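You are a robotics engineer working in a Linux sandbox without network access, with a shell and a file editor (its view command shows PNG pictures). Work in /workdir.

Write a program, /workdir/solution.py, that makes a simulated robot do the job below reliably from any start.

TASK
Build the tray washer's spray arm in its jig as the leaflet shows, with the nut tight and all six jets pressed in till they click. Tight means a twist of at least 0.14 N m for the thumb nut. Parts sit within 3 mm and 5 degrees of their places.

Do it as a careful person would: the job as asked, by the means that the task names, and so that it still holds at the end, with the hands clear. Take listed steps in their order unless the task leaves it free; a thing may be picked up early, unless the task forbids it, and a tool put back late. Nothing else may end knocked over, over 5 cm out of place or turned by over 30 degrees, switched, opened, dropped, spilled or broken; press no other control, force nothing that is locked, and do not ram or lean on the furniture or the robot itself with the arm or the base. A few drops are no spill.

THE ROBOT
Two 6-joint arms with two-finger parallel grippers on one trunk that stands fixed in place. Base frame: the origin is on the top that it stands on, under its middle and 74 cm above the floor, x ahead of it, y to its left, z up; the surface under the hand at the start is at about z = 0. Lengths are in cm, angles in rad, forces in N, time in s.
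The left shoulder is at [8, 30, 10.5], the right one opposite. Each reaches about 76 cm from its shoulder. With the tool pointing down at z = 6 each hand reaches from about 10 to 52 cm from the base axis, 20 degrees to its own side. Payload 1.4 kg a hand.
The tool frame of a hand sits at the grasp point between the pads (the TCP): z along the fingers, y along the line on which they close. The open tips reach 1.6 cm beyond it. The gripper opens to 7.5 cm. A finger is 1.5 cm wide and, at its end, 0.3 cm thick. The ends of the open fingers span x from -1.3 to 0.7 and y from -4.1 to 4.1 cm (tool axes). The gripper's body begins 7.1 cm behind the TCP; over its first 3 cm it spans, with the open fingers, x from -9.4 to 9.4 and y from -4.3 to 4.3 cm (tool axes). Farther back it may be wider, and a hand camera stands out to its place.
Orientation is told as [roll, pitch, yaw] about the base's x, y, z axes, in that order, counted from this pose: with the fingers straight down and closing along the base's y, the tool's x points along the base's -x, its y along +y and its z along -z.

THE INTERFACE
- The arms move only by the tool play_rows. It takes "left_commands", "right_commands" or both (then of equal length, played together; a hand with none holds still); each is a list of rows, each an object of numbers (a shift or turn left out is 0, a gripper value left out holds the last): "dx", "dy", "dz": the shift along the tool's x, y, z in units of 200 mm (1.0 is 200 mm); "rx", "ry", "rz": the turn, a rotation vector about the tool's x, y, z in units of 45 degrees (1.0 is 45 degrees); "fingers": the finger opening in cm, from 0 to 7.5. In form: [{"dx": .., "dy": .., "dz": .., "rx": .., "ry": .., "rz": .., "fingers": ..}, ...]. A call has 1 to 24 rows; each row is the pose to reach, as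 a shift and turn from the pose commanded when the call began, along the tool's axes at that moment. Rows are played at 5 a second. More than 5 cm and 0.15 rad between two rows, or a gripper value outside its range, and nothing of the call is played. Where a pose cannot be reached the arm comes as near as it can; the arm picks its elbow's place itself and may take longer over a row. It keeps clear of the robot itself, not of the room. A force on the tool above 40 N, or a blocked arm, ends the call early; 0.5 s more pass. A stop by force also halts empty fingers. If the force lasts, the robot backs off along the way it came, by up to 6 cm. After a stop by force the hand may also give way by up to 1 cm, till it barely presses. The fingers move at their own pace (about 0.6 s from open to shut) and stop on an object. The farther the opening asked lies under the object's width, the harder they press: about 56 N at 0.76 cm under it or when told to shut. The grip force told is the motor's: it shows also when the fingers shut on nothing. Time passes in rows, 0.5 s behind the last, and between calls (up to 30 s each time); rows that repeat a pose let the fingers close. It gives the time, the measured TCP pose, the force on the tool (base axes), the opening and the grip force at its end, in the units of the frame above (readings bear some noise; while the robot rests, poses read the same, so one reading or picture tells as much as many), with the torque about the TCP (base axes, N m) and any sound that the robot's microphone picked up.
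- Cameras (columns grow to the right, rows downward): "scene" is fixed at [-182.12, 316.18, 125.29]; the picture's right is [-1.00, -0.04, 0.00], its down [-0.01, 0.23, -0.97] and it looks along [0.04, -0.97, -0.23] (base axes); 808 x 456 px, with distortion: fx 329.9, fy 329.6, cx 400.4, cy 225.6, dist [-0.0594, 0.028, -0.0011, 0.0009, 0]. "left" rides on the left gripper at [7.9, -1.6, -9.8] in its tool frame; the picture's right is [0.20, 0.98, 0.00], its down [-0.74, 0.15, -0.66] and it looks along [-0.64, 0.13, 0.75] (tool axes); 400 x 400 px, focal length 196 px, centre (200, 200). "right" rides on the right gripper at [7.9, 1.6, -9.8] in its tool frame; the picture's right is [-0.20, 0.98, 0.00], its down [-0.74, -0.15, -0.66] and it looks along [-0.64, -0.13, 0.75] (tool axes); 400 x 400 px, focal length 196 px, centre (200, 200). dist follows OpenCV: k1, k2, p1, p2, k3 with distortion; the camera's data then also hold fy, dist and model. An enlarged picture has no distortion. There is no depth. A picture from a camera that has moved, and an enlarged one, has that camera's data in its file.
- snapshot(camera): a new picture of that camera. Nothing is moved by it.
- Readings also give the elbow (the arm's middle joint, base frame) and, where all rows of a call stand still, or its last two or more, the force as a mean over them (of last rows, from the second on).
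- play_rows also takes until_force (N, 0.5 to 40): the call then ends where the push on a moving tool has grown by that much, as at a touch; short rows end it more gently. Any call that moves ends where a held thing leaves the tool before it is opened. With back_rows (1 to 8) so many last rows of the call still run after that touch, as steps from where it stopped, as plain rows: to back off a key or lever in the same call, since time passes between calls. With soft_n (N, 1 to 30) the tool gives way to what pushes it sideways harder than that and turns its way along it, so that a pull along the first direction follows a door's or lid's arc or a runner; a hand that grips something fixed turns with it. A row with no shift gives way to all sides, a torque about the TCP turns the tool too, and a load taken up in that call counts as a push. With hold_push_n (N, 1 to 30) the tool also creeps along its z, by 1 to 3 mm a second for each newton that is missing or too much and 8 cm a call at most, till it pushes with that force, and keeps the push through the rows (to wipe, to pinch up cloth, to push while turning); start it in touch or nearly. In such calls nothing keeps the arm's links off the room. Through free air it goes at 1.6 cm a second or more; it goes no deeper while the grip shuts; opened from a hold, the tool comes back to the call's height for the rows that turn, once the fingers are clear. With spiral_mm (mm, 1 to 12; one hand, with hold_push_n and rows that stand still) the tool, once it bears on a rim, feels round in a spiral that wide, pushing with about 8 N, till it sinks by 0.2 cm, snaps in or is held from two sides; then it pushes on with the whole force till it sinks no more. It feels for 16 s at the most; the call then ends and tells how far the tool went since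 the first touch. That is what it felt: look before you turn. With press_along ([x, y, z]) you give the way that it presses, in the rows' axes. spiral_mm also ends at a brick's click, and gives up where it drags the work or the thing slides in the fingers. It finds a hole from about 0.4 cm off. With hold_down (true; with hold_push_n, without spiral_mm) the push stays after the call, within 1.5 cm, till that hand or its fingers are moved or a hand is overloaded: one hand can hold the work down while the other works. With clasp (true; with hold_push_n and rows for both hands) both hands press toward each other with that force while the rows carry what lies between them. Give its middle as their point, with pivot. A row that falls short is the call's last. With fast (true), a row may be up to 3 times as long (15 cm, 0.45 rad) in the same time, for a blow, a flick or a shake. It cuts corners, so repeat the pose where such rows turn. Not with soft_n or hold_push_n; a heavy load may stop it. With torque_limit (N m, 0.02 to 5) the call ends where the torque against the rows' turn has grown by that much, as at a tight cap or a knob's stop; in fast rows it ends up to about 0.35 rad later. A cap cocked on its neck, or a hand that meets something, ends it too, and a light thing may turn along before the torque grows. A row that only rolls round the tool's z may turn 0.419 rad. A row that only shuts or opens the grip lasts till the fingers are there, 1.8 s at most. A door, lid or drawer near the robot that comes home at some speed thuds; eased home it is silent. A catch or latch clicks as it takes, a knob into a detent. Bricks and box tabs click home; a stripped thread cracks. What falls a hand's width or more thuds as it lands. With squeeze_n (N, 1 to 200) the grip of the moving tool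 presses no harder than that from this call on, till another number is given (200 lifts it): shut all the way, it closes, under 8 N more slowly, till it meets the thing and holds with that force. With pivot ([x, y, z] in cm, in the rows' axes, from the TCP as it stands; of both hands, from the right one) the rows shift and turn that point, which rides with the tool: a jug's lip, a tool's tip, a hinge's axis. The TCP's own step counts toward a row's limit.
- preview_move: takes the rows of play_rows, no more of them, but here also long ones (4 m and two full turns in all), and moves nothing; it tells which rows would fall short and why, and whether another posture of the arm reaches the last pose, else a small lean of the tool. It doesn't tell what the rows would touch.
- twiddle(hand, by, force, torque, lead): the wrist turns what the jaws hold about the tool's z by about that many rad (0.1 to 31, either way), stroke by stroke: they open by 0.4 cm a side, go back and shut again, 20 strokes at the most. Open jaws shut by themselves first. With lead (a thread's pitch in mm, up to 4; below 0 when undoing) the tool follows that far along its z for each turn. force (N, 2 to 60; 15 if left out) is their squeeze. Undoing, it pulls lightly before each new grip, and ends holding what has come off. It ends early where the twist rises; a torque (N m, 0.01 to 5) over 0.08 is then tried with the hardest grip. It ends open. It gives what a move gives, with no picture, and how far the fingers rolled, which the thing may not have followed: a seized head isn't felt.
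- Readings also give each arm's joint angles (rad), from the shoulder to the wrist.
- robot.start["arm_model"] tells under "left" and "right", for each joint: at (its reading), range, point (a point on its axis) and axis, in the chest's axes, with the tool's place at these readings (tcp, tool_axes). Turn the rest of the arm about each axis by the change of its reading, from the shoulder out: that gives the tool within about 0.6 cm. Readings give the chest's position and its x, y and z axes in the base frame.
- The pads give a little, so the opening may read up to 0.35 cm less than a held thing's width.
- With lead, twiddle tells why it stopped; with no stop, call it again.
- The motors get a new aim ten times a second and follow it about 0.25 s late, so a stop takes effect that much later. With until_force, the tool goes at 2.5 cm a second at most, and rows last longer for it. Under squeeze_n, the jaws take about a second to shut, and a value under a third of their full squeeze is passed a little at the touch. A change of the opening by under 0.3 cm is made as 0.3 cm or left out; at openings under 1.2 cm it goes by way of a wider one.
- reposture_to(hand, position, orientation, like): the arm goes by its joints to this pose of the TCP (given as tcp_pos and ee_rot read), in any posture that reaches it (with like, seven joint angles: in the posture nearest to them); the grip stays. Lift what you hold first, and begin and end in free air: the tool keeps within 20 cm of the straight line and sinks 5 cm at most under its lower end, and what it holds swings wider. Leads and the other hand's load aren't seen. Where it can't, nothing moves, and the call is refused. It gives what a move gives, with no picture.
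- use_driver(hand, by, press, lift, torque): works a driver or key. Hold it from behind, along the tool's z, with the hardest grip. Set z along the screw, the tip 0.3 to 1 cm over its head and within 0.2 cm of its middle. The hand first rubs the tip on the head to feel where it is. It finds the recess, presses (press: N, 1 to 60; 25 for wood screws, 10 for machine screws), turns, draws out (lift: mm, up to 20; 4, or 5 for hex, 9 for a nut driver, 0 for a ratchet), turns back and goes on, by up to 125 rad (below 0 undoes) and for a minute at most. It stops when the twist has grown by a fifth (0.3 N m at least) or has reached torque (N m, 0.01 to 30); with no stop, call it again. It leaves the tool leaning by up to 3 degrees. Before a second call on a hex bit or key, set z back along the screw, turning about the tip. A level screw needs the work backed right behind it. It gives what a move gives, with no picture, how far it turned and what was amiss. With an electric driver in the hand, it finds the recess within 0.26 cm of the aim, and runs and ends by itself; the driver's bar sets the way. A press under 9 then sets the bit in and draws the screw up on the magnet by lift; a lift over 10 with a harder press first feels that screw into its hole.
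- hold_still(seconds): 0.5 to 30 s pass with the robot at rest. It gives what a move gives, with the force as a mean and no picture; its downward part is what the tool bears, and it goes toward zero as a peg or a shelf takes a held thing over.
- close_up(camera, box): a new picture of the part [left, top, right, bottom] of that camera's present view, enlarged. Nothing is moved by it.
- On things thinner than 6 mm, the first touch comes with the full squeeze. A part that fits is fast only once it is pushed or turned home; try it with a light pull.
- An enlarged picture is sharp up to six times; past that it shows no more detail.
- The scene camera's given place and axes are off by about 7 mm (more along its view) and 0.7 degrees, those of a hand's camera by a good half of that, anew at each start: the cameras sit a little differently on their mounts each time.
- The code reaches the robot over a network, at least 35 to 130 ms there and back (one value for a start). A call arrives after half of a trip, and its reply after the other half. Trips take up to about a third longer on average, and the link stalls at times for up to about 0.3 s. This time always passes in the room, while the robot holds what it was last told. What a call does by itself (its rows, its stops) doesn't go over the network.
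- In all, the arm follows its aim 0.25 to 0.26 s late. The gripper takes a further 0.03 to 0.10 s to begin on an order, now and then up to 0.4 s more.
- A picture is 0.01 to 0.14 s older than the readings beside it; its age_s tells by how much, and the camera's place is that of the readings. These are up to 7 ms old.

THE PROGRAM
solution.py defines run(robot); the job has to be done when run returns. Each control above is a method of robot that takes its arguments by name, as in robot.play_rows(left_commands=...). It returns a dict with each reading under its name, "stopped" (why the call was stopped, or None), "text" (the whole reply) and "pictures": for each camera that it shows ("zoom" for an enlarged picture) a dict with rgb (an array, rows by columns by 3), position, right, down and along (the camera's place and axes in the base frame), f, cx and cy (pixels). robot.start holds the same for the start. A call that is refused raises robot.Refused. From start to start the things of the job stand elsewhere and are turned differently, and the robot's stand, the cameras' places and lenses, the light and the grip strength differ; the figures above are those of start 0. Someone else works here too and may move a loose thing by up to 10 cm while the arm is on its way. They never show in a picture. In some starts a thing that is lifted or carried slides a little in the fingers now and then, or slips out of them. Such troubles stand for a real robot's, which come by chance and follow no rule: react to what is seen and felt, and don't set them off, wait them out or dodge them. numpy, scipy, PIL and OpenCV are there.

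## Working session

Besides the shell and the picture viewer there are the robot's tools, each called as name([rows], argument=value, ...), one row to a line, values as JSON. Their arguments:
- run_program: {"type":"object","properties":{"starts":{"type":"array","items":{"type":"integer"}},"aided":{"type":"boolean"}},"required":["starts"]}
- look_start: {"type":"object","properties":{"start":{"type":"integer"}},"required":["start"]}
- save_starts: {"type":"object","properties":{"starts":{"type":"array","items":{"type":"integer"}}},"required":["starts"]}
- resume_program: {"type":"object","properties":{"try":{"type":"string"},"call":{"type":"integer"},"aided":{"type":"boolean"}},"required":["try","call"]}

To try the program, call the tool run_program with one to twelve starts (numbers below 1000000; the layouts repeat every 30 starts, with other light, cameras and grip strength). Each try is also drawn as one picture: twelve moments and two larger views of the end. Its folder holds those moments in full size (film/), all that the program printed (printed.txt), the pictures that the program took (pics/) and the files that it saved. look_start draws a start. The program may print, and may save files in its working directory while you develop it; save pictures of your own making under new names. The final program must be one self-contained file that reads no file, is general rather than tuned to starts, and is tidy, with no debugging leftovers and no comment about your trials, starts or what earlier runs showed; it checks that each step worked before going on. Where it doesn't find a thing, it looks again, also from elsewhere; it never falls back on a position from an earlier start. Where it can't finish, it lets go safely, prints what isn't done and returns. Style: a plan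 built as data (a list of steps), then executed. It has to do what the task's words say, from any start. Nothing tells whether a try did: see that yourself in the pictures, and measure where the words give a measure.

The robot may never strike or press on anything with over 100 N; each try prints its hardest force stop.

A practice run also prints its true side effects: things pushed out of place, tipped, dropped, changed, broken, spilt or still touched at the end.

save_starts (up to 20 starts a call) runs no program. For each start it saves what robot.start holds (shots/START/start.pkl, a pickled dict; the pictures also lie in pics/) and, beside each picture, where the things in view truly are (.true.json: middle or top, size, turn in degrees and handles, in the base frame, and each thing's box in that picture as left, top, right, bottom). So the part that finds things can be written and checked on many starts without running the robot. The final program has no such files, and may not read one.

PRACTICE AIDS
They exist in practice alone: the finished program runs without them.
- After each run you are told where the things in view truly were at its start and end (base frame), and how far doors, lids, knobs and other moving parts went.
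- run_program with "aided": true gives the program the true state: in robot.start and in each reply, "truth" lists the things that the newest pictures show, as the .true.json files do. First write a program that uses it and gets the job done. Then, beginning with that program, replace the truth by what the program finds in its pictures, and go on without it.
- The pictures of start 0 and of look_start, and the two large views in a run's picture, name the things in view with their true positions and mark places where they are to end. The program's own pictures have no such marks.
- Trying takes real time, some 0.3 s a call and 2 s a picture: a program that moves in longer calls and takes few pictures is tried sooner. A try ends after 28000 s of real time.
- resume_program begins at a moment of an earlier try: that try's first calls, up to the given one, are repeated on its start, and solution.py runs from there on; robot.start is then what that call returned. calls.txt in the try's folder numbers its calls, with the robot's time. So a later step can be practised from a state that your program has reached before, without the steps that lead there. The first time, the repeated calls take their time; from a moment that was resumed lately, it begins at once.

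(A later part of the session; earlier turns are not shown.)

```bash
cd /workdir && cat src/b_models.py src/c_estimation.py
```

```text
# ------------------------------------------------------------------------------------------------
# The things of the job and the gripper
# ------------------------------------------------------------------------------------------------

LYING = turn(Y * PI / 2)            # takes a body about z to one about x
PLATE, SEAT, TUBE_SIDE, TUBE_END = 1.2, 3.8, 2.6, 18.0
HOLES = {"blue jet": (-10.5, -5.5, 5.5, 10.5), "red jet": (-16.2, 16.2)}
JETS = {"blue jet": dict(tip=0.3, stem=0.44, length=0.9, radius=0.955, body=1.3, cap=0.56),
        "red jet": dict(tip=0.435, stem=0.575, length=1.8, radius=1.1, body=1.3, cap=0.69)}
JET_HEIGHT = 1.8                    # from a jet's shoulder to its top
PLUG, HEAD = 3.3, 1.5               # lengths of a stopper's two parts
TIP = 1.35                          # the fingers' ends on the tool's z
PAD = np.array([-0.05, 0, TIP - 0.55])          # the point of the pads that a grasp aims with


def jet_shape(tip, stem, length, radius, body, cap):
    return Shape([lathe((tip, -length), (stem, 0.19 - length), (stem, 0), (radius, 0),
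                        (radius, body), (cap, JET_HEIGHT), corners=24)],
                 [(circle(0.21, z=JET_HEIGHT, corners=12), Z)], blunt=0.75)


def stopper_shape():
    sections = [(0.905, 1.27, -HEAD), (0.905, 1.27, 0), (0.94, 0.955, 0), (0.94, 0.955, PLUG - 0.3),
                (0.79, 0.78, PLUG)]
    body = stack(*[(-h, h, -w, w, z) for h, w, z in sections])
    return Shape([carry(LYING, body)], [(circle(0.66, x=1.88, z=0.94), Z)])


def tube_shape():
    half = TUBE_SIDE / 2
    holes = [(0, 0.85)] + [(x, JETS[k]["stem"] + 0.035) for k in HOLES for x in HOLES[k]]
    rims = [(circle(r, x=x, z=TUBE_SIDE, corners=24), Z) for x, r in holes]
    for end in (-1, 1):
        bore = block(1.98, 1.98, 0, 1)[0]
        rims.append((carry(shift(end * TUBE_END, 0, half) @ LYING, bore), end * X))
    return Shape([block(2 * TUBE_END, TUBE_SIDE, 0, TUBE_SIDE)], rims, step=0.25,
                 visible=lambda x, y, z: z > 0.2, shiny=True)


def axle_shape(lowest):
    shaft = lathe((0.8, 1.34), (0.8, 5.0), (0.645, 5.3), (0.395, 5.3), (0.395, 6.62), (0.295, 6.8),
                  corners=24)
    return Shape([block(3.54, 3.54, 0, 1.34), shaft], visible=lambda x, y, z: z > lowest, shiny=True)


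def jig_shape():
    wall = stack((1.86, 2.45, -1.845, 1.845, PLATE), (1.86, 2.45, -1.845, 1.845, 1.81),
                 (2.11, 2.45, -1.845, 1.845, 2.19))
    seat = stack((12.8, 13.97, -1.37, 1.37, PLATE), (12.8, 13.97, -1.37, 1.37, SEAT - 0.02))
    ear = stack((12.8, 13.97, 1.37, 2.05, PLATE), (12.8, 13.97, 1.37, 2.05, 4.71),
                (12.8, 13.97, 1.775, 2.05, 5.31))
    end = [seat, ear, ear * [1, -1, 1], block(2.28, 2.35, 0, 0.42, x=15.95)]
    bodies = [block(29.61, 7.87, 0, PLATE)] + [carry(turn(Z * k * PI / 2), wall) for k in range(4)]
    bodies += [carry(turn(Z * k * PI), body) for k in range(2) for body in end]
    return Shape(bodies, step=0.25, visible=lambda x, y, z: z > 0.2)


# Sections of a finger: way back from its end, x of both edges, y of the pad at both, thickness.
FINGER = np.array([(0.0, 0.7, -0.52, 0, 0, 0.285), (2.725, 0.71, -2.83, 0.04, 0.07, 0.77),
                   (5.1, 0.75, -4.97, 0.1, 0.235, 1.73), (7.04, 0.88, -9.3, 0.35, 0.67, 2.4),
                   (8.05, 0.88, -9.3, 0.35, 0.67, 2.4)])


@functools.lru_cache(maxsize=64)
def gripper_shape(gap):
    """Both fingers at an opening."""
    finger = np.array([[(far, pad_far, -back), (near, pad, -back), (near, outer, -back),
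                        (far, outer, -back)] for back, near, far, pad, pad_far, outer in FINGER])
    finger += [0, gap / 2, TIP]
    return Shape([finger, finger * [1, -1, 1]], step=0.25, visible=lambda x, y, z: z > -6.3)


def gripper_points(camera):
    """Points on the shut gripper, the way each moves as it opens, and the spare room it needs."""
    finger = []
    for back in (0, 0.35, 0.8, 1.3, 2, 2.7, 3.5, 4.3, 5.1, 6, 7):
        near, far, pad, _, outer = (np.interp(back, FINGER[:, 0], column) for column in FINGER.T[1:])
        finger += [(x, y, TIP - back) for x in np.linspace(far, near, 3 + int(back))
                   for y in (pad, outer)]
    finger = np.array(finger)
    palm = [(x, y, z) for x in np.linspace(-9.4, 1.3, 7) for y in np.linspace(-5.6, 5.6, 7)
            for z in (-6.6, -10.0) if z > -7 or abs(y) > 5 or abs(x + 4.05) > 5]
    lens = carry(camera, list(itertools.product((-1.4, 0, 1.4), (-1.4, 0, 1.4), (-2.2, 0.3))))
    rest = np.vstack([palm, circle(4, -4.4, 0, -13, 12), lens])
    points = np.vstack([finger, finger * [1, -1, 1], rest])
    opening = np.repeat([Y / 2, -Y / 2, 0 * Y], [len(finger), len(finger), len(rest)], axis=0)
    return points, opening, 0.03 * (TIP - points[:, 2])


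PALM = Shape([stack((-9.4, 1.3, -5.6, 5.6, -11.0), (-9.4, 1.3, -5.6, 5.6, -6.6))], step=1.0)
SITE = Shape([block(43, 8.6, -1, 9)], step=4.0)     # the room that the work in the jig takes

SHAPES = {
    "jig": jig_shape(),
    "tube": tube_shape(),
    "axle": axle_shape(0.2),
    "ring": Shape([lathe((1.64, 0), (1.7, 0.06), (1.7, 1.14), (1.64, 1.2))],
                  [(circle(0.85, z=1.2), Z)]),
    "nut": Shape([lathe((0.87, 0), (0.87, 0.53), (1.52, 0.53), (1.52, 1.52), (1.45, 1.6))],
                 [(circle(0.437, z=1.6, corners=16), Z)]),
    "stopper": stopper_shape(),
    "holder": Shape([block(15.2, 10, 0, 2.4)], step=0.4),
    "leaflet": Shape([stack((-9.65, 9.65, -21, 21, 0), (5.3, 5.9, -21, 21, 26.5))], step=1.0,
                     visible=lambda x, y, z: x < -9.5 + 0.565 * z),
    "pole": Shape([lathe((5.8, 0), (5.8, 4.5), corners=16), lathe((4.5, 4.5), (4.5, 45), corners=8)],
                  step=1.0),
    "foot": Shape([block(7.6, 20.4, 0, 2.1), lathe((4.6, 2.1), (4.6, 15), corners=8)], step=1.0),
    **{kind: jet_shape(**size) for kind, size in JETS.items()},
}
FITTED = {"axle": axle_shape(1.4)}  # shapes of which less shows once they are in their seat
COLOURS = {"axle": "yellow", "stopper": "yellow", "blue jet": "blue", "red jet": "red",
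           "ring": "white", "nut": "black"}
COUNTS = {"axle": 1, "ring": 1, "nut": 1, "stopper": 2, "blue jet": 4, "red jet": 2}
ROUND = ("ring", "nut", *JETS)      # the same at any turn about their z


def toppled(kind, rotation):
    """The pose of a thing that lies on the table, turned so, with its middle over the origin."""
    x, y, _ = carry(rotation, SHAPES[kind].middle)
    return shift(-x, -y, -carry(rotation, SHAPES[kind].corners)[:, 2].min()) @ rotation


# The ways in which a thing can lie: first the usual one, then those that a fall may leave it in.
RESTS = {kind: [np.eye(4)] for kind in SHAPES}
RESTS["stopper"] = [shift(z=0.94)]
RESTS.update({kind: [shift(-0.6, 0, size["radius"]) @ LYING] for kind, size in JETS.items()})
for _kind, _turns in {
        "axle": [turn(Y * 1.83)], "ring": [LYING], "nut": [LYING, turn(Y * PI)],
        "stopper": [turn(Y * 0.1) @ turn(X * PI / 2), turn(Y * 0.1) @ turn(-X * PI / 2),
                    turn(X * PI), inv(LYING)],
        **{kind: [turn(Y * PI)] for kind in JETS}}.items():
    RESTS[_kind] += [toppled(_kind, rotation) for rotation in _turns]


def spot_at(x, y, yaw, z=0.0):
    return shift(x, y, z) @ turn(Z * yaw)


def off_rest(kind, place):
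    """The least turn that makes a thing lie in its usual way."""
    up, usual = place[2, :3], RESTS[kind][0][2, :3]
    if kind in ROUND:
        return abs(np.arccos(np.clip(up[2], -1, 1)) - np.arccos(usual[2]))
    return np.arccos(np.clip(up @ usual, -1, 1))


# ------------------------------------------------------------------------------------------------
# Kinematics and estimation
# ------------------------------------------------------------------------------------------------

def rotations(axis, angles):
    K = np.cross(np.eye(3), axis)
    angles = np.asarray(angles)[..., None, None]
    return np.eye(3) + np.sin(angles) * K + (1 - np.cos(angles)) * (K @ K)


def angle_about(axis, a, b):
    """The turn about an axis that takes a toward b."""
    return np.arctan2(np.cross(a, b) @ axis, np.sum(a * b, -1) - (a @ axis) * (b @ axis))


class Chain:
    """The kinematics of an arm, for one posture or many at once."""

    USED = [0, 1, 3, 4, 5, 6]
    STIFFNESS = np.array([8000, 8000, 8000, 1000, 1000, 1000])      # of the motors, in N cm / rad

    def __init__(self, model, chest):
        self.at, self.range, point, axis = (np.array(model[key], float)[self.USED]
                                            for key in ("at", "range", "point", "axis"))
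        self.point, self.axis = carry(chest, point), unit(axis) @ chest[:3, :3].T
        self.tool = chest @ pose(model["tcp"], squared(np.array(model["tool_axes"]).T))
        self.wrist = self.point[5] + self.axis[5] * (self.axis[5] @ (self.point[4] - self.point[5]))
        self.wrist_in_tool = inv(self.tool) @ np.r_[self.wrist, 1]

    def hinge(self, joint, angles):
        T = np.zeros(np.shape(angles) + (4, 4))
        T[..., :3, :3] = rotations(self.axis[joint], angles)
        T[..., :3, 3] = self.point[joint] - T[..., :3, :3] @ self.point[joint]
        T[..., 3, 3] = 1
        return T

    def links(self, q):
        hinges = [self.hinge(j, q[..., j] - self.at[j]) for j in range(6)]
        return list(itertools.accumulate(hinges, np.matmul))

    def forward(self, q):
        return self.links(q)[-1] @ self.tool

    def inverse(self, T):
        """The joint angles with the elbow up; nan where the arm is too short."""
        point, axis, across = self.point, self.axis, self.axis[1]
        x0, z0 = self.tool[:3, 0], self.tool[:3, 2]
        wrist = (T @ self.wrist_in_tool)[..., :3]
        base = angle_about(axis[0], self.wrist - point[0], wrist - point[0])
        T = self.hinge(0, -base) @ T
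        x, z, wrist = T[..., :3, 0], T[..., :3, 2], (T @ self.wrist_in_tool)[..., :3]
        sign = np.sign(across @ np.cross(axis[4], z0))
        side = np.arcsin(np.clip(sign * z @ across, -1, 1)) - np.arcsin(sign * z0 @ across)
        pitch = angle_about(across, rotations(axis[4], side) @ z0, z)
        reach = wrist + rotations(across, pitch) @ (point[3] - self.wrist) - point[1]
        upper, lower = point[2] - point[1], point[3] - point[2]
        cosine = (np.sum(reach ** 2, -1) - upper @ upper - lower @ lower) / (
            2 * norm(upper) * norm(lower))
        elbow = np.arccos(np.where(abs(cosine) < 1, cosine, np.nan))
        elbow = elbow - angle_about(across, upper, lower)
        shoulder = angle_about(across, upper + rotations(across, elbow) @ lower, reach)
        back = rotations(axis[4], -side) @ rotations(across, -pitch)
        roll = angle_about(axis[5], x0, (back @ x[..., None])[..., 0])
        return self.at + np.stack([base, shoulder, elbow, pitch - shoulder - elbow, side, roll], -1)

    def lead(self, q, force):
        """How far the motors' aims must lead the joints for the pads to push with a force."""
        tools = self.forward(q[..., None, :] + 1e-4 * np.eye(7, 6, -1))
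        work = (tools @ np.r_[PAD, 1])[..., :3] @ force
        return (work[..., 1:] - work[..., :1]) / 1e-4 / self.STIFFNESS

    def room(self, q):
        """How far the joints are from their nearest limit."""
        room = np.minimum(q - self.range[:, 0], self.range[:, 1] - q)
        room[..., 2] -= 0.35
        return np.nan_to_num(room.min(-1), nan=-1.0)


class Estimate:
    """A pose, or six joint errors, with a block in the belief's covariance."""

    def __init__(self, belief, value, spread):
        self.belief, self.value = belief, value
        self.index = len(belief.covariance) + np.arange(6)
        belief.covariance = np.pad(belief.covariance, (0, 6))
        belief.estimates.append(self)
        self.loosen(spread)

    def correct(self, step):
        self.value = self.value + step if self.value.ndim == 1 else self.value @ nudge(step)

    def loosen(self, spread, axes=np.eye(3)):
        """Adds doubt: standard deviations along and about these axes."""
        root = np.kron(np.eye(2), axes) * spread
        self.belief.covariance[np.ix_(self.index, self.index)] += root @ root.T

    def fade(self, kept):
        """Keeps only a part of each error."""
        self.belief.covariance[self.index] *= np.reshape(kept, (-1, 1))
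        self.belief.covariance[:, self.index] *= kept


class Belief:
    """An iterated Kalman filter over all estimates."""

    def __init__(self):
        self.estimates, self.covariance = [], np.zeros((0, 0))

    @staticmethod
    def slopes(function, estimates):
        value, columns = function(), []
        for estimate in estimates:
            kept = estimate.value
            for step in 1e-4 * np.eye(6):
                estimate.correct(step)
                columns.append((function() - value) / 1e-4)
                estimate.value = kept
        return value, np.array(columns).T, np.concatenate([e.index for e in estimates])

    def doubt(self, relation, estimates):
        """The covariance of a pose that depends on some estimates."""
        back = inv(relation())
        _, J, index = self.slopes(lambda: six(back @ relation()), estimates)
        return J @ self.covariance[np.ix_(index, index)] @ J.T

    def recast(self, estimate, relation, estimates):
        """Makes an estimate the pose that depends on some estimates, with their errors."""
        value = relation()
        _, J, index = self.slopes(lambda: six(inv(value) @ relation()), estimates)
        rows = J @ self.covariance[index]
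        rows[:, estimate.index] = rows[:, index] @ J.T
        self.covariance[estimate.index], self.covariance[:, estimate.index] = rows, rows.T
        estimate.value = value

    def absorb(self, residuals, estimates, widths=(np.inf, np.inf)):
        """Takes in residuals that should be 0 with variance 1; one round for each outlier width."""
        P, total = self.covariance, np.zeros(len(self.covariance))
        for width in widths:
            r, J, index = self.slopes(residuals, estimates)
            weighed = J.T / (1 + (r / width) ** 2) ** 2
            information = weighed @ J
            gain = P[:, index] @ inv(np.eye(len(index)) + information @ P[np.ix_(index, index)])
            step = gain @ weighed @ (J @ total[index] - r) - total
            total += step
            for estimate in self.estimates:
                estimate.correct(step[estimate.index])
        P = P - gain @ information @ P[index]
        self.covariance = (P + P.T) / 2


class Thing(Estimate):
    """A thing in the room; its estimate is in the base frame, or in that of the holding hand."""

    def __init__(self, belief, kind, place, spread):
        super().__init__(belief, place, np.zeros(6))
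        self.kind, self.shape = kind, SHAPES[kind]
        self.hand, self.grasp, self.seat, self.angle = None, None, None, 0.0
        self.inspected, self.in_the_way, self.setbacks, self.tried = False, False, 0, []
        self.put(place, spread)

    def put(self, place, spread):
        """Starts the estimate anew."""
        self.value = place
        self.fade(np.zeros(6))
        self.stir(spread)

    def stir(self, spread):
        """Adds doubt along and about the axes of the frame that the estimate is in."""
        self.loosen(spread, self.value[:3, :3].T)

    def pass_to(self, hand):
        """Takes the estimate into the frame of a hand, or with None back to the base frame."""
        self.belief.recast(self, lambda: inv(hand.pose) @ self.pose if hand else self.pose,
                           (hand or self.hand).estimates + [self])
        self.hand = hand

    @property
    def pose(self):
        return self.hand.pose @ self.value if self.hand else self.value

    @property
    def middle(self):
        return carry(self.pose, self.shape.middle)

    @property
    def rest(self):
        """The number of the way in which it lies."""
        return int(np.argmax([rest[2, :3] @ self.pose[2, :3] for rest in RESTS[self.kind]]))

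    @property
    def corners(self):
        return carry(self.pose, self.shape.corners)


def camera_pose(data):
    return pose(data["position"], squared(np.array([data[k] for k in ("right", "down", "along")]).T))


class Arm:
    """The readings of one arm, and the estimates of their errors."""

    PLAY = 0.0023                   # how far the base joint may trail its motor
    DRIFT = np.array([0.002, 0.003, 0.003, 0.003, 0.003, 0.003])    # errors that vary with posture

    def __init__(self, belief, start, name):
        self.name, self.side, self.play = name, 1 if name == "left" else -1, 0.0
        chest = pose(start["chest position"], np.array(start["chest axes"]).T)
        self.chain = Chain(start["arm_model"][name], chest)
        self.joints = self.aim = self.drift_joints = self.chain.at
        self.way_out = None         # a free pose to go back to while the hand is close to things
        self.note(start)
        self.told_mount = inv(self.read) @ camera_pose(start["pictures"][name])
        self.mount = Estimate(belief, self.told_mount, (0.3, 0.3, 0.7, 0.006, 0.006, 0.006))
        self.offset = Estimate(belief, np.zeros(6), (0.012, 0.018, 0.018, 0.055, 0.055, 0.055))
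        self.foot = pose(self.chain.point[0])
        self.stand = Estimate(belief, self.foot, (3, 3, 1.5, 0.01, 0.02, 1e-4))
        self.drift = Estimate(belief, np.zeros(6), self.DRIFT)
        self.estimates = [self.stand, self.offset, self.drift, self.mount]
        self.body = gripper_points(self.told_mount)
        self.cast = np.zeros(3, np.float32)
        self.anchor(belief)

    def anchor(self, belief):
        """Uses that the fingertips lie within some millimetres of where they are read."""
        belief.absorb(lambda: (self.pose - self.read)[:3, 3] / 0.5, self.estimates)

    def note(self, reply):
        """Takes over the readings of a reply."""
        roll, pitch, yaw = reply[self.name + "_ee_rot"]
        self.read = (pose(reply[self.name + "_tcp_pos"]) @ turn(Z * yaw) @ turn(Y * pitch)
                     @ turn(X * roll) @ turn(Y * PI))
        coarse = np.array(reply[self.name + "_joint angles"])[Chain.USED]
        fine = self.chain.inverse(self.read)
        joints = fine if abs(fine - coarse).max() < 0.03 else coarse
        self.play = np.clip(self.play - joints[0] + self.joints[0], -self.PLAY, self.PLAY)
        self.joints = joints
        self.gap, self.grip = reply[self.name + "_finger_gap"], reply[self.name + "_finger_force"]
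        self.force, self.torque = (np.array(reply[self.name + key]) for key in ("_force", "_ft_torque"))

    def wander(self, joints):
        """Forgets of the drift as much as the way to this posture calls for."""
        way = abs(joints - self.drift_joints)
        kept = np.exp(-way / 0.15 - way.max() / 0.6)
        self.drift.value, self.drift_joints = self.drift.value * kept, joints
        self.drift.fade(kept)
        self.drift.loosen(self.DRIFT * np.sqrt(1 - kept ** 2))

    def pose_at(self, joints, play=0.0):
        """Where the tool truly is at these joint readings."""
        joints = joints + self.offset.value + self.drift.value + play * np.eye(6)[0]
        return self.stand.value @ inv(self.foot) @ self.chain.forward(joints)

    def joints_for(self, poses):
        """The joint readings at which the tool truly has these poses."""
        joints = self.chain.inverse(self.foot @ inv(self.stand.value) @ poses)
        return joints - self.offset.value - self.drift.value

    @property
    def pose(self):
        return self.pose_at(self.joints, self.play)
```

```bash
cd /workdir && cat src/e_finding.py
```

```text
# ------------------------------------------------------------------------------------------------
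# Finding things in the pictures of a survey
# ------------------------------------------------------------------------------------------------

def calibrate_joints(belief, arms, pictures):
    """Estimates the joints' offsets from points of the room that show in two pictures."""
    sift, features = cv2.SIFT_create(contrastThreshold=0.02), []
    for picture in pictures:
        grey = cv2.cvtColor(picture.rgb, cv2.COLOR_RGB2GRAY)
        points, marks = sift.detectAndCompute(grey, picture.room().astype(np.uint8))
        features.append((picture.rays(np.array([p.pt for p in points]).reshape(-1, 2)), marks))
    matches = []
    for (i, (a, marks_a)), (j, (b, marks_b)) in itertools.combinations(enumerate(features), 2):
        if min(len(a), len(b)) > 5 and norm((pictures[i].camera - pictures[j].camera)[:3, 3]) > 3:
            pairs = cv2.BFMatcher().knnMatch(marks_a, marks_b, 2)
            good = [m for m, second in pairs if m.distance < 0.72 * second.distance]
            if len(good) > 5:
                matches += [np.r_[i, j, a[m.queryIdx], b[m.trainIdx]] for m in good]
    matches = np.array(matches)

    def misses():
        cameras = np.array([picture.camera for picture in pictures])
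        first, second = cameras[matches[:, 0].astype(int)], cameras[matches[:, 1].astype(int)]
        a = (first[:, :3, :3] @ matches[:, 2:5, None])[..., 0]
        b = (second[:, :3, :3] @ matches[:, 5:8, None])[..., 0]
        base = unit(first[:, :3, 3] - second[:, :3, 3])
        lines = np.c_[(np.cross(base, a)[:, None] @ second[:, :3, :2])[:, 0],
                      (np.cross(base, b)[:, None] @ first[:, :3, :2])[:, 0]]
        return pictures[0].f * np.sum(np.cross(base, a) * b, axis=1) / norm(lines, axis=1)

    estimates = [estimate for arm in arms for estimate in (arm.stand, arm.offset, arm.mount)]
    belief.absorb(lambda: misses() / 8, estimates, widths=(4, 2, 1, 0.5, 0.25, 0.2, 0.2))
    for arm in arms:
        arm.offset.loosen(0.008)


CELL = 0.4
GRID = np.stack(np.meshgrid(np.arange(-12, 88, CELL), np.arange(-80, 80, CELL), 1.0, indexing="ij"),
                axis=-1)[:, :, 0].astype(np.float32)


class TopView:
    """Pictures laid over a grid on the table, each weighed by how well it shows a cell."""

    def __init__(self, pictures):
        self.pictures, self.pixels, self.weights = pictures, [], []
        for picture in pictures:
            points = carry(inv(picture.camera).astype(np.float32), GRID)
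            pixels = picture.project(points).astype(np.float32)
            seen = picture.inside(pixels) & (points[..., 2] > 3)
            seen &= sample(picture.room().astype(np.uint8), pixels) > 0
            self.pixels.append(pixels)
            self.weights.append(seen * (30 / norm(points, axis=-1)) ** 4)

    def mean(self, images, doubt=0.01):
        """The mean of one image for each picture; nan in an image leaves that pixel out."""
        total, weight = 0, doubt
        for image, pixels, weights in zip(images, self.pixels, self.weights):
            values = sample(image, pixels)
            total = total + weights * np.nan_to_num(values)
            weight = weight + weights * np.isfinite(values)
        return total / weight

    def within(self, corners, margin):
        """The cells that lie within the outline of some points."""
        cells = (corners[:, :2] - GRID[0, 0, :2]) / CELL
        mask = np.zeros(GRID.shape[:2], np.uint8)
        cv2.fillConvexPoly(mask, cv2.convexHull(np.round(cells[:, ::-1]).astype(np.int32, order="C")), 1)
        return cv2.distanceTransform(1 - mask, cv2.DIST_L2, 3) * CELL <= margin

    def matches(self, image, boxes, yaws, count):
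        """The best (x, y, yaw) for a pattern of boxes (x0, x1, y0, y1, weight)."""
        xs, ys = np.meshgrid(*[np.arange(-62, 63) * CELL] * 2, indexing="ij")
        found = []
        for yaw in yaws:
            u, v = xs * np.cos(yaw) + ys * np.sin(yaw), ys * np.cos(yaw) - xs * np.sin(yaw)
            masks = [((u >= x0) & (u <= x1) & (v >= y0) & (v <= y1), weight)
                     for x0, x1, y0, y1, weight in boxes]
            pattern = sum(weight * mask / mask.sum() for mask, weight in masks)
            scores = cv2.filter2D(image, -1, pattern.astype(np.float32))
            for _ in range(2):
                cell = np.unravel_index(scores.argmax(), scores.shape)
                found.append((scores[cell], *GRID[cell][:2], yaw))
                cv2.circle(scores, (int(cell[1]), int(cell[0])), 20, -1, -1)
        best = []
        for _, x, y, yaw in sorted(found, reverse=True):
            if all(np.hypot(x - a, y - b) > 4 or abs(np.sin(yaw - c)) > 0.3 for a, b, c in best):
                best.append((x, y, yaw))
        return best[:count]


def framed(length, width):
    """The pattern of a rectangle with free table round it."""
    a, b = length / 2, width / 2
    return [(-a, a, -b, b, 1), (-a, a, b + 0.6, b + 2, -0.35), (-a, a, -b - 2, -b - 0.6, -0.35),
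            (a + 0.6, a + 2, -b, b, -0.15), (-a - 2, -a - 0.6, -b, b, -0.15)]


PATTERNS = {"jig": framed(30, 8), "tube": framed(36, 2.6), "holder": framed(15.2, 10),
            "leaflet": [(-9, -4, -21, 21, 1), (-12, -10, -21, 21, -0.5),
                        (-11, -7, 22, 24, -0.25), (-11, -7, -24, -22, -0.25)]}


BERTH = {"leaflet": 0.5, "pole": 0.3}       # extra room to keep from things

# Spreads along and about x, y and z: of a first sighting, and of what may happen to a thing unseen.
ROUGHLY = np.array([0.7, 0.7, 0.4, 0.06, 0.06, 0.3])
NUDGED = np.array([0.4, 0.4, 0.1, 0.02, 0.02, 0.1])
SLID = np.array([0.3, 0.03, 0.3, 0.01, 0.2, 0.02])
SEATED = np.array([0.05, 0.05, 0.02, 0.002, 0.002, 0.003])


class Scene:
    """All that is known of the arms and the things."""

    def __init__(self, start):
        self.belief = Belief()
        self.arms = [Arm(self.belief, start, name) for name in ("left", "right")]
        self.things = [Thing(self.belief, "pole", np.eye(4), 1e-3)]
        self.things += [Thing(self.belief, "foot", shift(*arm.foot[:2, 3]), 1e-3)
                        for arm in self.arms]
        self.table, self.fallen = None, set()       # fallen: the kinds of parts that were let fall
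        for arm in self.arms:
            tones = Picture(arm, start["pictures"][arm.name]).table_tones()
            arm.cast[1:] = np.clip(tones[1:] - (-0.29, 0.03), -0.08, 0.08)
            arm.view = Picture(arm, start["pictures"][arm.name])
            self.measure_fingers(arm.view)

    def every(self, *kinds):
        return [thing for thing in self.things if thing.kind in kinds]

    def one(self, kind):
        return next(iter(self.every(kind)), None)

    def floor(self, spot):
        """The height of the top that a thing at this spot lies on."""
        tops = [(self.one("jig"), 0.6, PLATE), (self.one("holder"), 1.2, 2.4)]
        return max([top for thing, height, top in tops if thing and thing.shape.distance(
            carry(inv(thing.pose), [[spot[0], spot[1], height]]))[0] < 0], default=0.0)

    def fitted(self, *kinds):
        return [thing for kind in kinds for thing in self.every(kind) if thing.seat]

    def settle(self):
        """Takes the fitted parts to lie anywhere within the play of their seats."""
        for thing in self.fitted("axle", "ring", "tube", "nut", *JETS):
            self.belief.recast(thing, lambda: thing.seat.pose(thing.angle), thing.seat.things)
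            thing.stir(SEATED * (1 if thing.kind in ("axle", "tube") else 0.6))

    def blockers(self, picture, shape, T, but=()):
        """The shapes, with their poses in the camera's frame, that may hide one at this pose."""
        back, middle, found = inv(picture.camera), carry(T, shape.middle), picture.gripper()
        for other in self.things:
            place = back @ other.pose
            centre = carry(place, other.shape.middle)
            nearest = middle * np.clip(centre @ middle / (middle @ middle), 0, 1)
            if other not in but and norm(centre - nearest) < other.shape.radius + shape.radius:
                found.append((other.shape, place))
        return found

    def relation(self, picture, thing):
        """The pose of a thing in the camera's frame as a function, and what it depends on."""
        arm = picture.arm
        if thing.hand is arm:
            return lambda: inv(arm.mount.value) @ thing.value, [arm.mount, thing]
        return lambda: inv(picture.camera) @ thing.pose, arm.estimates + [thing]

    def fit(self, picture, thing):
        picture.arm.wander(picture.joints)
        relation, estimates = self.relation(picture, thing)
        T = relation()
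        doubt = 2 * self.belief.doubt(relation, estimates) + np.diag(np.repeat([0.04, 0.004], 3) ** 2)
        return (Fit.best if picture.enlarged else Fit)(
            picture, thing.shape, COLOURS.get(thing.kind), T, doubt,
            self.blockers(picture, thing.shape, T, [thing]))

    def accept(self, picture, thing, fit):
        relation, estimates = self.relation(picture, thing)
        residuals = fit.residuals()
        self.belief.absorb(lambda: residuals(relation()), estimates)

    def measure(self, picture, thing, least=0.5, slack=None):
        """Improves the estimates by a picture of a thing; tells whether it was there.  If it is not
        quite where it should be, slack() allows for what may have moved, for a second try."""
        fit = self.fit(picture, thing)
        strained = fit.quality <= least or fit.strain > 14
        if slack and (strained or fit.quality < 0.92 and picture.enlarged):
            kept = self.belief.covariance.copy()
            slack()
            second = self.fit(picture, thing)
            if second.quality > max(least, fit.quality + (-0.02 if strained else 0.07)):
                fit = second
            else:
                self.belief.covariance = kept
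        if fit.quality > least:
            self.accept(picture, thing, fit)
        return fit.quality > least

    def measure_fingers(self, picture):
        mount = picture.arm.mount
        fit = Fit(picture, gripper_shape(picture.gap), None, inv(mount.value),
                  self.belief.doubt(lambda: inv(mount.value), [mount]), [])
        if fit.quality > 0.5:
            residuals = fit.residuals()
            self.belief.absorb(lambda: residuals(inv(mount.value)), [mount])
        return fit.quality > 0.5

    def best_views(self, pictures, shape, place):
        """The pictures that show a good part of a thing, the best first."""
        ranked = []
        for picture in pictures:
            T = inv(picture.camera) @ place
            points = carry(T, shape.points[::1 + len(shape.points) // 80])
            seen = picture.inside(picture.project(points)) & (points[:, 2] > 3)
            for other, where in self.blockers(picture, shape, T):
                if other is not shape:
                    seen &= ~other.hides(carry(inv(where), points), inv(where)[:3, 3], 0)
            if seen.mean() > 0.3:
                ranked.append((seen.mean() ** 2 * picture.f / norm(points.mean(0)), picture))
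        return [picture for _, picture in sorted(ranked, key=lambda entry: -entry[0])]

    def find_large(self, pictures):
        """Finds those of the large things that are not known yet."""
        top = TopView(pictures)
        taken = top.mean([2 * p.shows("grey") - 1 for p in pictures]).astype(np.float32) / 2
        if self.table is None:
            bare = (cv2.blur(taken, (9, 9)) < -0.35).astype(np.uint8)
            _, labels, sizes, _ = cv2.connectedComponentsWithStats(bare)
            large = (sizes[labels, cv2.CC_STAT_AREA] > 2500) & (bare > 0)
            self.table = top.within(GRID[large], 2.5)
        for kind, pattern in PATTERNS.items():
            if self.one(kind):
                continue
            for thing in self.things:
                taken[top.within(thing.corners, 0.5)] = -0.1
            yaws = np.arange(0, 2 * PI if kind == "leaflet" else PI, PI / 45)
            thing, tried = Thing(self.belief, kind, np.eye(4), 1.0), []
            spread = (1.2, 1.2, 0.01 if kind in ("jig", "tube") else 0.3, 0.002, 0.002, 0.04)
            for x, y, yaw in top.matches(taken, pattern, yaws, 3):
                thing.put(spot_at(x, y, yaw), spread)
                views = self.best_views(pictures, thing.shape, thing.pose)
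                fits = [self.fit(picture, thing).quality for picture in views[:4]]
                tried.append((sum(fits) / max(len(fits), 2), thing.pose, views))
            quality, place, views = max(tried, key=lambda entry: entry[0])
            say("#", kind, np.array([t[0] for t in tried]))
            if quality > 0.35:
                thing.put(place, spread)
                self.things.append(thing)
                got = [self.measure(picture, thing, 0.4) for picture in views[:12]]
                say("#  ", np.array(got) * 1)

    def unexplained(self, picture, colour, but=()):
        """How far pixels are of a colour; nan where the gripper or a known thing is in view."""
        back = inv(picture.camera)
        known = [(thing.shape, back @ thing.pose) for thing in self.things if thing not in but
                 and (thing.kind != "jig" or colour in ("white", "black"))]
        return np.where(picture.room() & ~picture.cover(known, 2), picture.shows(colour), np.nan)

    def recognise(self, pictures, kinds, spot, reach, but=()):
        """The (quality, kind, pose) of the small thing that shows within reach of a spot."""
        colour, guesses, floor = COLOURS[kinds[0]], [], self.floor(spot)
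        views = []
        for picture in pictures:
            share = picture.shows(colour)
            open_share = self.unexplained(picture, colour, but)
            views.append((picture, np.where(np.isnan(open_share), 0.3 * share - 0.3, 2 * share - 1)
                          .astype(np.float32), inv(picture.camera)))
        for kind in kinds:
            for number, rest in enumerate(RESTS[kind]):
                upright = abs(rest[2, 2]) > 0.99 and kind != "stopper"
                for yaw in np.arange(24 if not upright else 1 if kind in ROUND else 6) * PI / 12:
                    place = spot_at(spot[0], spot[1], yaw, floor) @ rest
                    score, middle, spots = 0.0, carry(place, SHAPES[kind].middle), []
                    for picture, signs, back in views:
                        seen = carry(back, middle)
                        scale = picture.f / norm(seen)
                        area, step = picture.best_overlap(signs, SHAPES[kind], back @ place,
                                                          reach * scale)
                        score += area / scale ** 2
                        spots.append(picture.ground(picture.project(seen) + step, middle[2]))
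                    guesses.append((score, kind, number, yaw, (spots[0] - middle)[:2] + spot[:2]))
        guesses.sort(key=lambda guess: -guess[0])
        tried, (picture, _, back) = [], views[0]
        for score, kind, number, yaw, (x, y) in guesses:
            share = max(score, 0) / max(guesses[0][0], 1e-6)
            alike = [t[4] for t in tried if t[1] == kind and t[3] == number]
            if (share > 0.5 or not tried) and len(alike) < 3 and all(np.cos(yaw - np.array(alike)) < 0.8):
                place = spot_at(x, y, yaw, self.floor((x, y))) @ RESTS[kind][number]
                root = np.kron(np.eye(2), place[:3, :3].T) * (0.3, 0.3, 0.4, 0.06, 0.06, 0.15)
                fit = Fit(picture, SHAPES[kind], colour, back @ place, root @ root.T,
                          self.blockers(picture, SHAPES[kind], back @ place, but))
                odds = 1.0 if number == 0 else 0.97 if kind in self.fallen else 0.75
                tried.append((fit.quality * share * odds, kind, place, number, yaw))
        say("#   ", ["%s%d %.2f %d" % (t[1], t[3], t[0], np.degrees(t[4]))
                     for t in sorted(tried, key=lambda t: -t[0])[:4]])
        return max(tried, key=lambda entry: entry[0])[:3]

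    def identify(self, picture, thing):
        """Finds anew of which kind a small thing is, and how it lies, from a close picture."""
        kinds = [kind for kind in COLOURS if COLOURS[kind] == COLOURS[thing.kind]]
        _, thing.kind, place = self.recognise([picture], kinds, thing.middle, 2.0, [thing])
        thing.shape, tried = SHAPES[thing.kind], []
        ray = (picture.camera - place)[:3, 3]
        for raised, height, tilt, odds in ((0, 0.02, 0.005, 1), (0.4, 0.4, 0.2, 0.9),
                                           (1.4, 0.5, 0.2, 0.88)):
            spread = (0.4, 0.4, height, tilt, tilt, 0.15)
            thing.put(pose(raised * ray / ray[2]) @ place, spread)
            fit = self.fit(picture, thing)
            tried.append((odds * fit.quality, fit, thing.value, spread))
        quality, fit, place, spread = max(tried, key=lambda entry: entry[0])
        thing.put(place, spread)
        thing.stir((1, 1, 0, 0, 0, 0.5))
        if quality > 0.5:
            self.accept(picture, thing, fit)
        return quality > 0.5

    def find_small(self, pictures, colours):
        """Adds the small things of these colours that show and are not known yet."""
        top = TopView(pictures)
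        allowed = self.table.copy()
        for thing in self.every("pole", "foot", "leaflet"):
            allowed &= ~top.within(thing.corners, 0.5)
        for colour in colours:
            left, kinds = allowed.copy(), [k for k in COLOURS if COLOURS[k] == colour]
            for _ in range(12):
                missing = [k for k in kinds if len(self.every(k)) < COUNTS[k]]
                if not missing:
                    break
                votes = top.mean([self.unexplained(p, colour) for p in pictures]).astype(np.float32)
                if colour in ("white", "black"):
                    votes = cv2.blur(votes, (6, 6)) - 1.5 * cv2.blur(votes, (21, 21))
                else:
                    votes = cv2.blur(votes, (3, 3))
                cell = np.unravel_index((votes * left).argmax(), votes.shape)
                spot = GRID[cell].astype(float)
                if votes[cell] * left[cell] < 0.15:
                    break
                left &= norm(GRID - spot, axis=-1) > 1.2
                views = self.best_views(pictures, SHAPES["nut"], shift(*spot[:2], self.floor(spot)))
                if views:
                    quality, kind, place = self.recognise(views[:3], kinds, spot, 2.0)
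                    say("#", colour, spot, round(votes[cell], 2), kind, round(quality, 2))
                    if quality > 0.35:
                        self.things.append(Thing(self.belief, kind, place, ROUGHLY))

    def missing(self):
        """The colours of which a part is not known."""
        return list(dict.fromkeys(COLOURS[k] for k in COUNTS if len(self.every(k)) < COUNTS[k]))

    def loose(self):
        return [t for t in self.every("tube", *COUNTS) if t.seat is None and t.hand is None]

    def is_gone(self, picture, thing):
        """Whether the picture shows a thing's place well, but not its colour there."""
        T = inv(picture.camera) @ thing.pose
        middle = carry(T, thing.shape.middle)
        if middle[2] < 5 or norm(middle) > 35 or not picture.inside(picture.project(middle), 15):
            return False
        whole = picture.cover([(thing.shape, T)])
        nearer = [(shape, place) for shape, place in self.blockers(picture, thing.shape, T, [thing])
                  if shape.hides(carry(inv(place) @ T, thing.shape.points[::10]),
                                 inv(place)[:3, 3], 0).mean() > 0.2]
        free = whole & picture.room() & ~picture.cover(nearer)
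        colour = COLOURS.get(thing.kind, "grey")
        for other in {"red", "blue", "yellow"} - {colour}:
            free &= picture.shows(other) < 0.5
        return free.sum() > 0.6 * whole.sum() and picture.shows(colour)[free].mean() < 0.25

    def review(self, pictures, but=None):
        """Brings what is known up to date with some pictures of the camera's whole view."""
        for picture in pictures:
            astray = functools.partial(picture.arm.offset.loosen, 0.012)
            for thing in self.every(*PATTERNS):
                if thing.hand is None and self.best_views([picture], thing.shape, thing.pose):
                    self.measure(picture, thing, 0.55, astray if thing.kind == "jig" else None)
            for thing in self.loose():
                if thing is not but and self.is_gone(picture, thing):
                    say("# gone", thing.kind, thing.middle)
                    self.things.remove(thing)
        if not all(map(self.one, PATTERNS)):
            self.find_large(pictures)
        if self.missing():
            self.find_small(pictures, self.missing())

    def room(self, points, spare, but):
        """For each row of points, the least room that they leave to the things, less their spare."""
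        room = np.full(len(points), 5.0)
        for thing in self.things:
            if thing.hand is None and thing not in but:
                corners, grown = thing.corners, 3 + spare[:, None]
                near = ((points > corners.min(0) - grown) & (points < corners.max(0) + grown)).all(-1)
                which, point = np.nonzero(near)
                if len(which):
                    distance = thing.shape.distance(carry(inv(thing.pose), points[which, point]))
                    np.minimum.at(room, which, distance - spare[point] - BERTH.get(thing.kind, 0))
        return room

    def clearance(self, arm, joints, gaps, load=None, but=()):
        """For each posture, the room that the arm leaves to the table, and to the things."""
        links = arm.chain.links(joints + arm.offset.value + arm.drift.value)
        stand = arm.stand.value @ inv(arm.foot)
        tools = stand @ links[-1] @ arm.chain.tool
        points, opening, spare = arm.body
        points = points + np.broadcast_to(gaps, len(joints))[:, None, None] * opening
        if load is not None:
            extra = carry(load.value, load.shape.points[::1 + len(load.shape.points) // 150])
            points = np.concatenate([points, np.broadcast_to(extra, (len(joints),) + extra.shape)], 1)
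            spare = np.r_[spare, np.zeros(len(extra))]
        elbow, bend = arm.chain.point[2:4]
        balls = [(links[3], arm.chain.wrist), (links[2], bend), (links[2], (elbow + bend) / 2)]
        balls = np.stack([(stand @ link @ np.r_[point, 1])[:, :3] for link, point in balls], 1)
        points, spare = np.concatenate([carry(tools, points), balls], 1), np.r_[spare, 5, 5, 5]
        return (points[..., 2] - spare).min(1), self.room(points, spare, but)
```

```bash
cd /workdir && cat src/g_moving.py && cat dev/hooks.py dev/ed.py dev/lib2.py dev/build.py
```

```text
# ------------------------------------------------------------------------------------------------
# Moving and looking
# ------------------------------------------------------------------------------------------------

class Trouble(Exception):
    """An attempt has failed; the job may go on with another one."""


# Poses of the survey: reach, bearing (inward from the arm's foot), height, lean of the tool.
SURVEY = [(20, -0.3, 15, 0), (20, 0.3, 15, 0), (20, 0.85, 15, 0), (20, 1.35, 15, 0),
          (26, 1.1, 22, -0.4), (26, 0.55, 22, -0.4), (26, 0, 22, -0.4), (26, -0.55, 22, -0.4),
          (26, -1.1, 22, -0.4), (20, -1.4, 15, 0), (20, -0.85, 15, 0)]
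PARKED = SURVEY[-1]


class Body:
    """The robot with what it knows: moves the arms and takes pictures."""

    def __init__(self, robot):
        self.robot, self.scene = robot, Scene(robot.start)
        self.planner, self.arms = Planner(self.scene), self.scene.arms
        self.heard, self.surveys = "", 0

    def call(self, control, **arguments):
        reply = getattr(self.robot, control)(**arguments)
        if "left_tcp_pos" in reply:
            for arm in self.arms:
                arm.note(reply)
                arm.wander(arm.joints)
        self.heard += "".join(line for line in reply["text"].splitlines() if line.startswith("heard"))
        return reply

    def load(self, arm):
        return next((thing for thing in self.scene.things if thing.hand is arm), None)

    def play(self, arm, postures, gap=None, rest=1, start=None, **options):
        """Moves the motors' aim as from a posture, the present one if none is given, through some
        others; gives the reason if the arm was stopped."""
        start = arm.joints if start is None else start
        poses, origin = list(arm.chain.forward(np.array(postures))), arm.chain.forward(start)
        poses += poses[-1:] * rest
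        arm.aim = arm.aim + postures[-1] - start
        for first in range(0, len(poses), 22):
            steps = [six(inv(origin) @ T) / np.repeat([20, PI / 4], 3) for T in poses[first:first + 22]]
            rows = [dict(zip(("dx", "dy", "dz", "rx", "ry", "rz"), step.tolist())) for step in steps]
            if gap is not None:
                rows = [dict(row, fingers=float(np.clip(gap, 0, 7.5))) for row in rows]
            stopped = self.call("play_rows", **{arm.name + "_commands": rows}, **options)["stopped"]
            if stopped:
                arm.aim = arm.joints
                return stopped
            origin = poses[first:first + 22][-1]
        return None

    def bear(self, arm, aim):
        """Sets the motors' aim, which leads the arm while it pushes."""
        return self.play(arm, rows_along(arm.chain, [arm.aim, aim], 2.0), start=arm.aim)

    def ease(self, arm):
        """Takes the push off the tool."""
        for _ in range(3):
            if abs((arm.aim - arm.joints) * Chain.STIFFNESS).max() > 70:
                self.bear(arm, arm.joints)

    def set_fingers(self, arm, gap, **options):
        self.play(arm, [arm.joints], gap, rest=2, **options)

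    def step_to(self, arm, target, stride=1.5, **options):
        """One straight move of the tool toward a true pose."""
        here = arm.pose
        way = six(inv(here) @ target)
        count = int(max(norm(way[:3]) / stride, norm(way[3:]) / 0.1)) + 1
        postures = arm.joints_for(np.array([between(here, target, (k + 1) / count)
                                            for k in range(count)]))
        if arm.chain.room(postures).min() < -0.3:
            raise Trouble("a pose is out of reach")
        play, base = arm.play, arm.joints[0]
        for posture in postures:
            if abs(posture[0] - base - play) > 0.0006:
                play = -np.sign(posture[0] - base - play) * arm.PLAY
            base = posture[0] = posture[0] - play
        return self.play(arm, postures, **options)

    def glide(self, arm, target, within=0.1, rounds=5, **options):
        """Moves the tool straight to a true pose, and makes up for where it falls short."""
        for _ in range(rounds):
            miss = six(inv(arm.pose) @ target)
            if norm(miss[:3]) < within and norm(miss[3:]) < 0.005 + within / 10:
                break
            stopped = self.step_to(arm, target, **options)
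            if stopped:
                return stopped
        arm.aim = arm.joints
        return None

    def travel(self, arm, target, gap=None, within=0.4):
        """Takes the tool to a true pose round all that is in the way, the other arm parked."""
        self.park(next(other for other in self.arms if other is not arm))
        self.swing_to(arm, arm.joints_for(target), gap)
        if self.glide(arm, target, within, rounds=2):
            raise Trouble("the arm has met something")

    def swing_to(self, arm, goal, gap=None):
        path = self.planner.route(arm, goal, max(arm.gap, gap or 0), self.load(arm))
        if path is None:
            raise Trouble("there is no free way for the arm")
        if self.play(arm, path, gap):
            raise Trouble("the arm was stopped on its way")

    def survey_posture(self, arm, reach, bearing, height, lean):
        return arm.chain.inverse(shift(*arm.foot[:2, 3], height) @ turn(-Z * arm.side * bearing)
                                 @ shift(reach) @ DOWN @ turn(Y * lean))

    def park(self, arm):
        goal = self.survey_posture(arm, *PARKED)
        if abs(goal - arm.joints).max() > 0.2:
            self.swing_to(arm, goal)

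    def snap(self, arm):
        return Picture(arm, self.call("snapshot", camera=arm.name)["pictures"][arm.name])

    def zoom(self, arm, points, border=0.8):
        """An enlarged picture of some points in the base frame, with a border round them."""
        view = arm.view
        points = carry(inv(arm.pose @ arm.mount.value), points)
        pixels = view.project(points)
        low, high = pixels.min(0), pixels.max(0)
        size = np.clip(max(high - low) + 2 * border * view.f / max(points[:, 2].mean(), 5),
                       view.size / 5.5, view.size)
        corner = np.clip((low + high - size) / 2, 0, view.size - size)
        box = [int(value) for value in (*corner, *(corner.astype(int) + int(size)))]
        return Picture(arm, self.call("close_up", camera=arm.name, box=box)["pictures"]["zoom"])

    def calibrate_camera(self, arm):
        """Finds where a camera truly sits from its view of the fingers at two openings."""
        for gap in (3.0, 7.5):
            self.set_fingers(arm, gap)
            self.set_fingers(arm, gap)
            ends = carry(arm.pose, [(0, side * gap / 2, z) for side in (-1, 1) for z in (TIP, -4)])
            self.scene.measure_fingers(self.zoom(arm, ends, 1.2))

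    def first_survey(self):
        """Looks over the whole table with both hands, to learn the arms' errors and find the things."""
        scene, pictures = self.scene, []
        for arm in self.arms:
            for place in SURVEY:
                goal = self.survey_posture(arm, *place)
                self.play(arm, rows_along(arm.chain, [arm.joints, goal], 4), 7.5)
                if place is SURVEY[0]:
                    self.calibrate_camera(arm)
                pictures.append(self.snap(arm))
        pictures += [arm.view for arm in self.arms]
        calibrate_joints(scene.belief, self.arms, pictures)
        for arm, foot in zip(self.arms, scene.every("foot")):
            foot.value = shift(*arm.stand.value[:2, 3])
        scene.find_large(pictures)
        scene.find_small(pictures, scene.missing())

    def survey(self, enough):
        """Looks over the table again, each time from other places, till enough() has been found."""
        self.surveys += 1
        farther, aside = ((0, 0), (7, 0.25), (-3, -0.25))[self.surveys % 3]
        for arm in self.arms:
            self.park(next(other for other in self.arms if other is not arm))
            pictures = []
            for reach, bearing, height, lean in SURVEY:
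                goal = self.survey_posture(arm, reach + farther, bearing + aside, height, lean)
                if np.min(self.scene.clearance(arm, goal[None], 7.5)) > 1.5:
                    self.swing_to(arm, goal, 7.5)
                    pictures.append(self.snap(arm))
            self.scene.review(pictures)
            if enough():
                return
import os,pickle,time,sys,traceback
np.set_printoptions(precision=2,suppress=True,linewidth=220)
_D=dict(calls=0,clock=0.0,fits=0,t0=time.time())
def say(*a):
    with open('log.txt','a') as f: print('%d'%_D['calls'],*[('%.2f'%x if isinstance(x,float) else x) for x in a],file=f)
_call=Body.call
def _logged(self,control,**kw):
    _D['calls']+=1
    r=_call(self,control,**kw); _D['clock']=r.get('clock',_D['clock'])
    if r.get('stopped') or 'heard' in r['text']: say('REPLY',r.get('stopped'),[l for l in r['text'].split('\n') if l.startswith('heard')])
    if r.get('truth'):
        _D['truth']=r['truth']
        with open('truth.txt','a') as f: print(_D['calls'],[[v for k,v in t.items() if k!='size'] for t in r['truth']],file=f)
    for h in ('left','right'):
        if h+'_commands' in kw:
            with open('moves.pkl','ab') as f: pickle.dump((_D['calls'],h,kw[h+'_commands'][-1],{k:r.get(k) for k in [h+'_'+x for x in ('tcp_pos','ee_rot','force','ft_torque','joint angles')]+['stopped']},len(kw)),f)
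    with open('replies.txt','a') as f: print(_D['calls'],control,{k:(len(v) if 'commands' in k else v) for k,v in kw.items()},r['text'].replace('\n',' | '),file=f)
    return r
Body.call=_logged
def _draw(p,items):
    im=(255*(p.rgb/255.)**.75).astype(np.uint8)
    for S,T,bl,col in items:
        for u in Edges(p,S,None,T,bl).pixels: cv2.circle(im,tuple(np.round(u).astype(int)),1 if p.f>300 else 0,col,-1)
    return im
_fit=Scene.fit
def _shown(self,picture,thing):
    f=_fit(self,picture,thing)
    if _D.get('live') and f.expected>=30:
        T=self.relation(picture,thing)[0](); d=six(inv(T)@f.pose)
        say('   fit',thing.kind,'q %.2f ev %.0f/%.0f strain %.1f'%(f.quality,f.evidence,f.expected,getattr(f,'strain',-1)),np.r_[thing.pose[:3,:3]@d[:3],np.degrees(thing.pose[:3,:3]@d[3:])])
        os.makedirs('fits',exist_ok=True)
        if not hasattr(picture,'items'): picture.items=[]; picture.no=_D['calls']
        picture.items.append((thing.shape,f.pose,self.blockers(picture,thing.shape,T,[thing]),(0,255,0) if f.quality>.5 else (255,0,255)))
        cv2.imwrite('fits/%04d.jpg'%picture.no,_draw(picture,picture.items)[:,:,::-1])
    return f
Scene.fit=_shown
class _P(pickle.Pickler):
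    def persistent_id(s,o):
        if isinstance(o,Shape): return next((k for k in SHAPES if SHAPES[k] is o),None)
        if o is _D['robot']: return 'robot'
        if isinstance(o,type) and o.__name__ in globals() and globals()[o.__name__] is o and o.__module__.startswith('<'): return 'class:'+o.__name__
class _U(pickle.Unpickler):
    def persistent_load(s,k): return _D.get('robot') if k=='robot' else globals()[k[6:]] if k.startswith('class:') else SHAPES[k]
def mark(name,step=None):
    if step: name='STEP %d %s'%(len(PLAN)-_D.get('plan',len(PLAN))+name,step.words)
    say('MARK',name,'clock %.0f real %.0f'%(_D['clock'],time.time()-_D['t0']),'cpu %.0f'%time.process_time())
    os.makedirs('state',exist_ok=True); B=_D['body']
    for a in B.arms: a.view.levels={}; a.view.__dict__.pop('items',None)
    with open('state/%d.pkl'%_D['calls'],'wb') as f: _P(f).dump(B)
def restore(robot,run,call):
    _D.update(robot=robot,calls=call,live=True)
    B=_D['body']=_U(open('/workdir/runs/%s/state/%d.pkl'%(run,call),'rb')).load(); return B
_init=Body.__init__
def _keep(self,robot):
    _D.update(robot=robot,body=self); _init(self,robot)
Body.__init__=_keep
_survey=Body.first_survey
def _survey2(self):
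    _D['live']=False; _survey(self); _D['live']=True
Body.first_survey=_survey2
def resume(robot,run,call,step):
    B=restore(robot,run,call); _D['plan']=len(PLAN)-step; execute(B,PLAN[step:])
def sub(f,a,b):
    s=open('/workdir/src/'+f).read(); assert s.count(a)==1,(f,s.count(a),a); open('/workdir/src/'+f,'w').write(s.replace(a,b))
def cut(f,a,z,b):
    """replace from marker a up to (not including) marker z"""
    s=open('/workdir/src/'+f).read(); assert s.count(a)==1,(f,s.count(a),a); i=s.index(a); j=s.index(z,i+1) if z else len(s)
    open('/workdir/src/'+f,'w').write(s[:i]+b+s[j:])
exec(open('/workdir/dev/lib.py').read())
_s=say
exec(compile(open('/workdir/dev/hooks.py').read(),'hooks','exec'))
say=_s; Scene.fit=_fit; _D['robot']=None
_U.find_class=lambda s,m,n: globals()[n] if m.startswith('<') or m=='__main__' else pickle.Unpickler.find_class(s,m,n)
def state(run,call): return _U(open('/workdir/runs/%s/state/%d.pkl'%(run,call),'rb')).load()
import re
def pictures(run,B,first=1):
    """call number -> Picture, rebuilt from replies.txt and pics/ (play state is tracked by fresh readings)"""
    d='/workdir/runs/%s/'%run; A={a.name:a for a in B.arms}; out={}
    files=sorted((f for f in glob.glob(d+'pics/*.png') if not os.path.basename(f).startswith('000')),key=lambda f:int(os.path.basename(f).split('_')[0]))
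    play={h:0. for h in A}; j0={}; gap={}; jt={}
    for l in open(d+'replies.txt'):
        n,c=l.split()[:2]
        if 'left_tcp_pos' in l:
            for h in A:
                q=eval(re.search(h+r'_joint angles: (\[.*?\])',l).group(1))[0]; play[h]=np.clip(play[h]-q+j0.get(h,q),-Arm.PLAY,Arm.PLAY); j0[h]=q
                g=lambda k: eval(re.search(h+'_'+k+r': (\[.*?\])',l).group(1)); r,p_,y=g('ee_rot'); jt[h]=A[h].chain.inverse(pose(g('tcp_pos'))@turn(Z*y)@turn(Y*p_)@turn(X*r)@turn(Y*PI)); co=np.array(g('joint angles'))[Chain.USED]
                if not abs(jt[h]-co).max()<.03: jt[h]=co
                gap[h]=float(re.search(h+r'_finger_gap: (\S+)',l).group(1))
        if c in('snapshot','close_up'):
            h=re.search(r"'camera': '(\w+)'",l).group(1); f=files.pop(0); J=json.load(open(f[:-3]+'json'))
            J['rgb']=cv2.imread(f)[:,:,::-1]; p=Picture(A[h],J); p.play=play[h]; p.gap=gap[h]; p.joints=jt[h]; p.told=camera_pose(J); out[int(n)]=p
    return out
"""build.py [extra.py]: concatenates src into solution.py with dev hooks; build.py final: the tidy file."""
import glob,sys,re
src=''.join(open(f).read() for f in sorted(glob.glob('/workdir/src/[a-y]_*.py')))
if sys.argv[1:]==['final']:
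    import ast
    lines=src.split('\n'); drop=set()
    for n in ast.walk(ast.parse(src)):
        if isinstance(n,ast.Expr) and isinstance(n.value,ast.Call) and getattr(n.value.func,'id','')in('say','mark'):
            drop|=set(range(n.lineno-1,n.end_lineno))
    src='\n'.join(l for i,l in enumerate(lines) if i not in drop)
else:
    src+='\n\n'+open('/workdir/dev/hooks.py').read()
    for f in sys.argv[1:]: src+='\n\n'+open(f).read()
compile(src,'solution.py','exec')
open('/workdir/solution.py','w').write(src); print(len(src.split('\n')),'lines')
```

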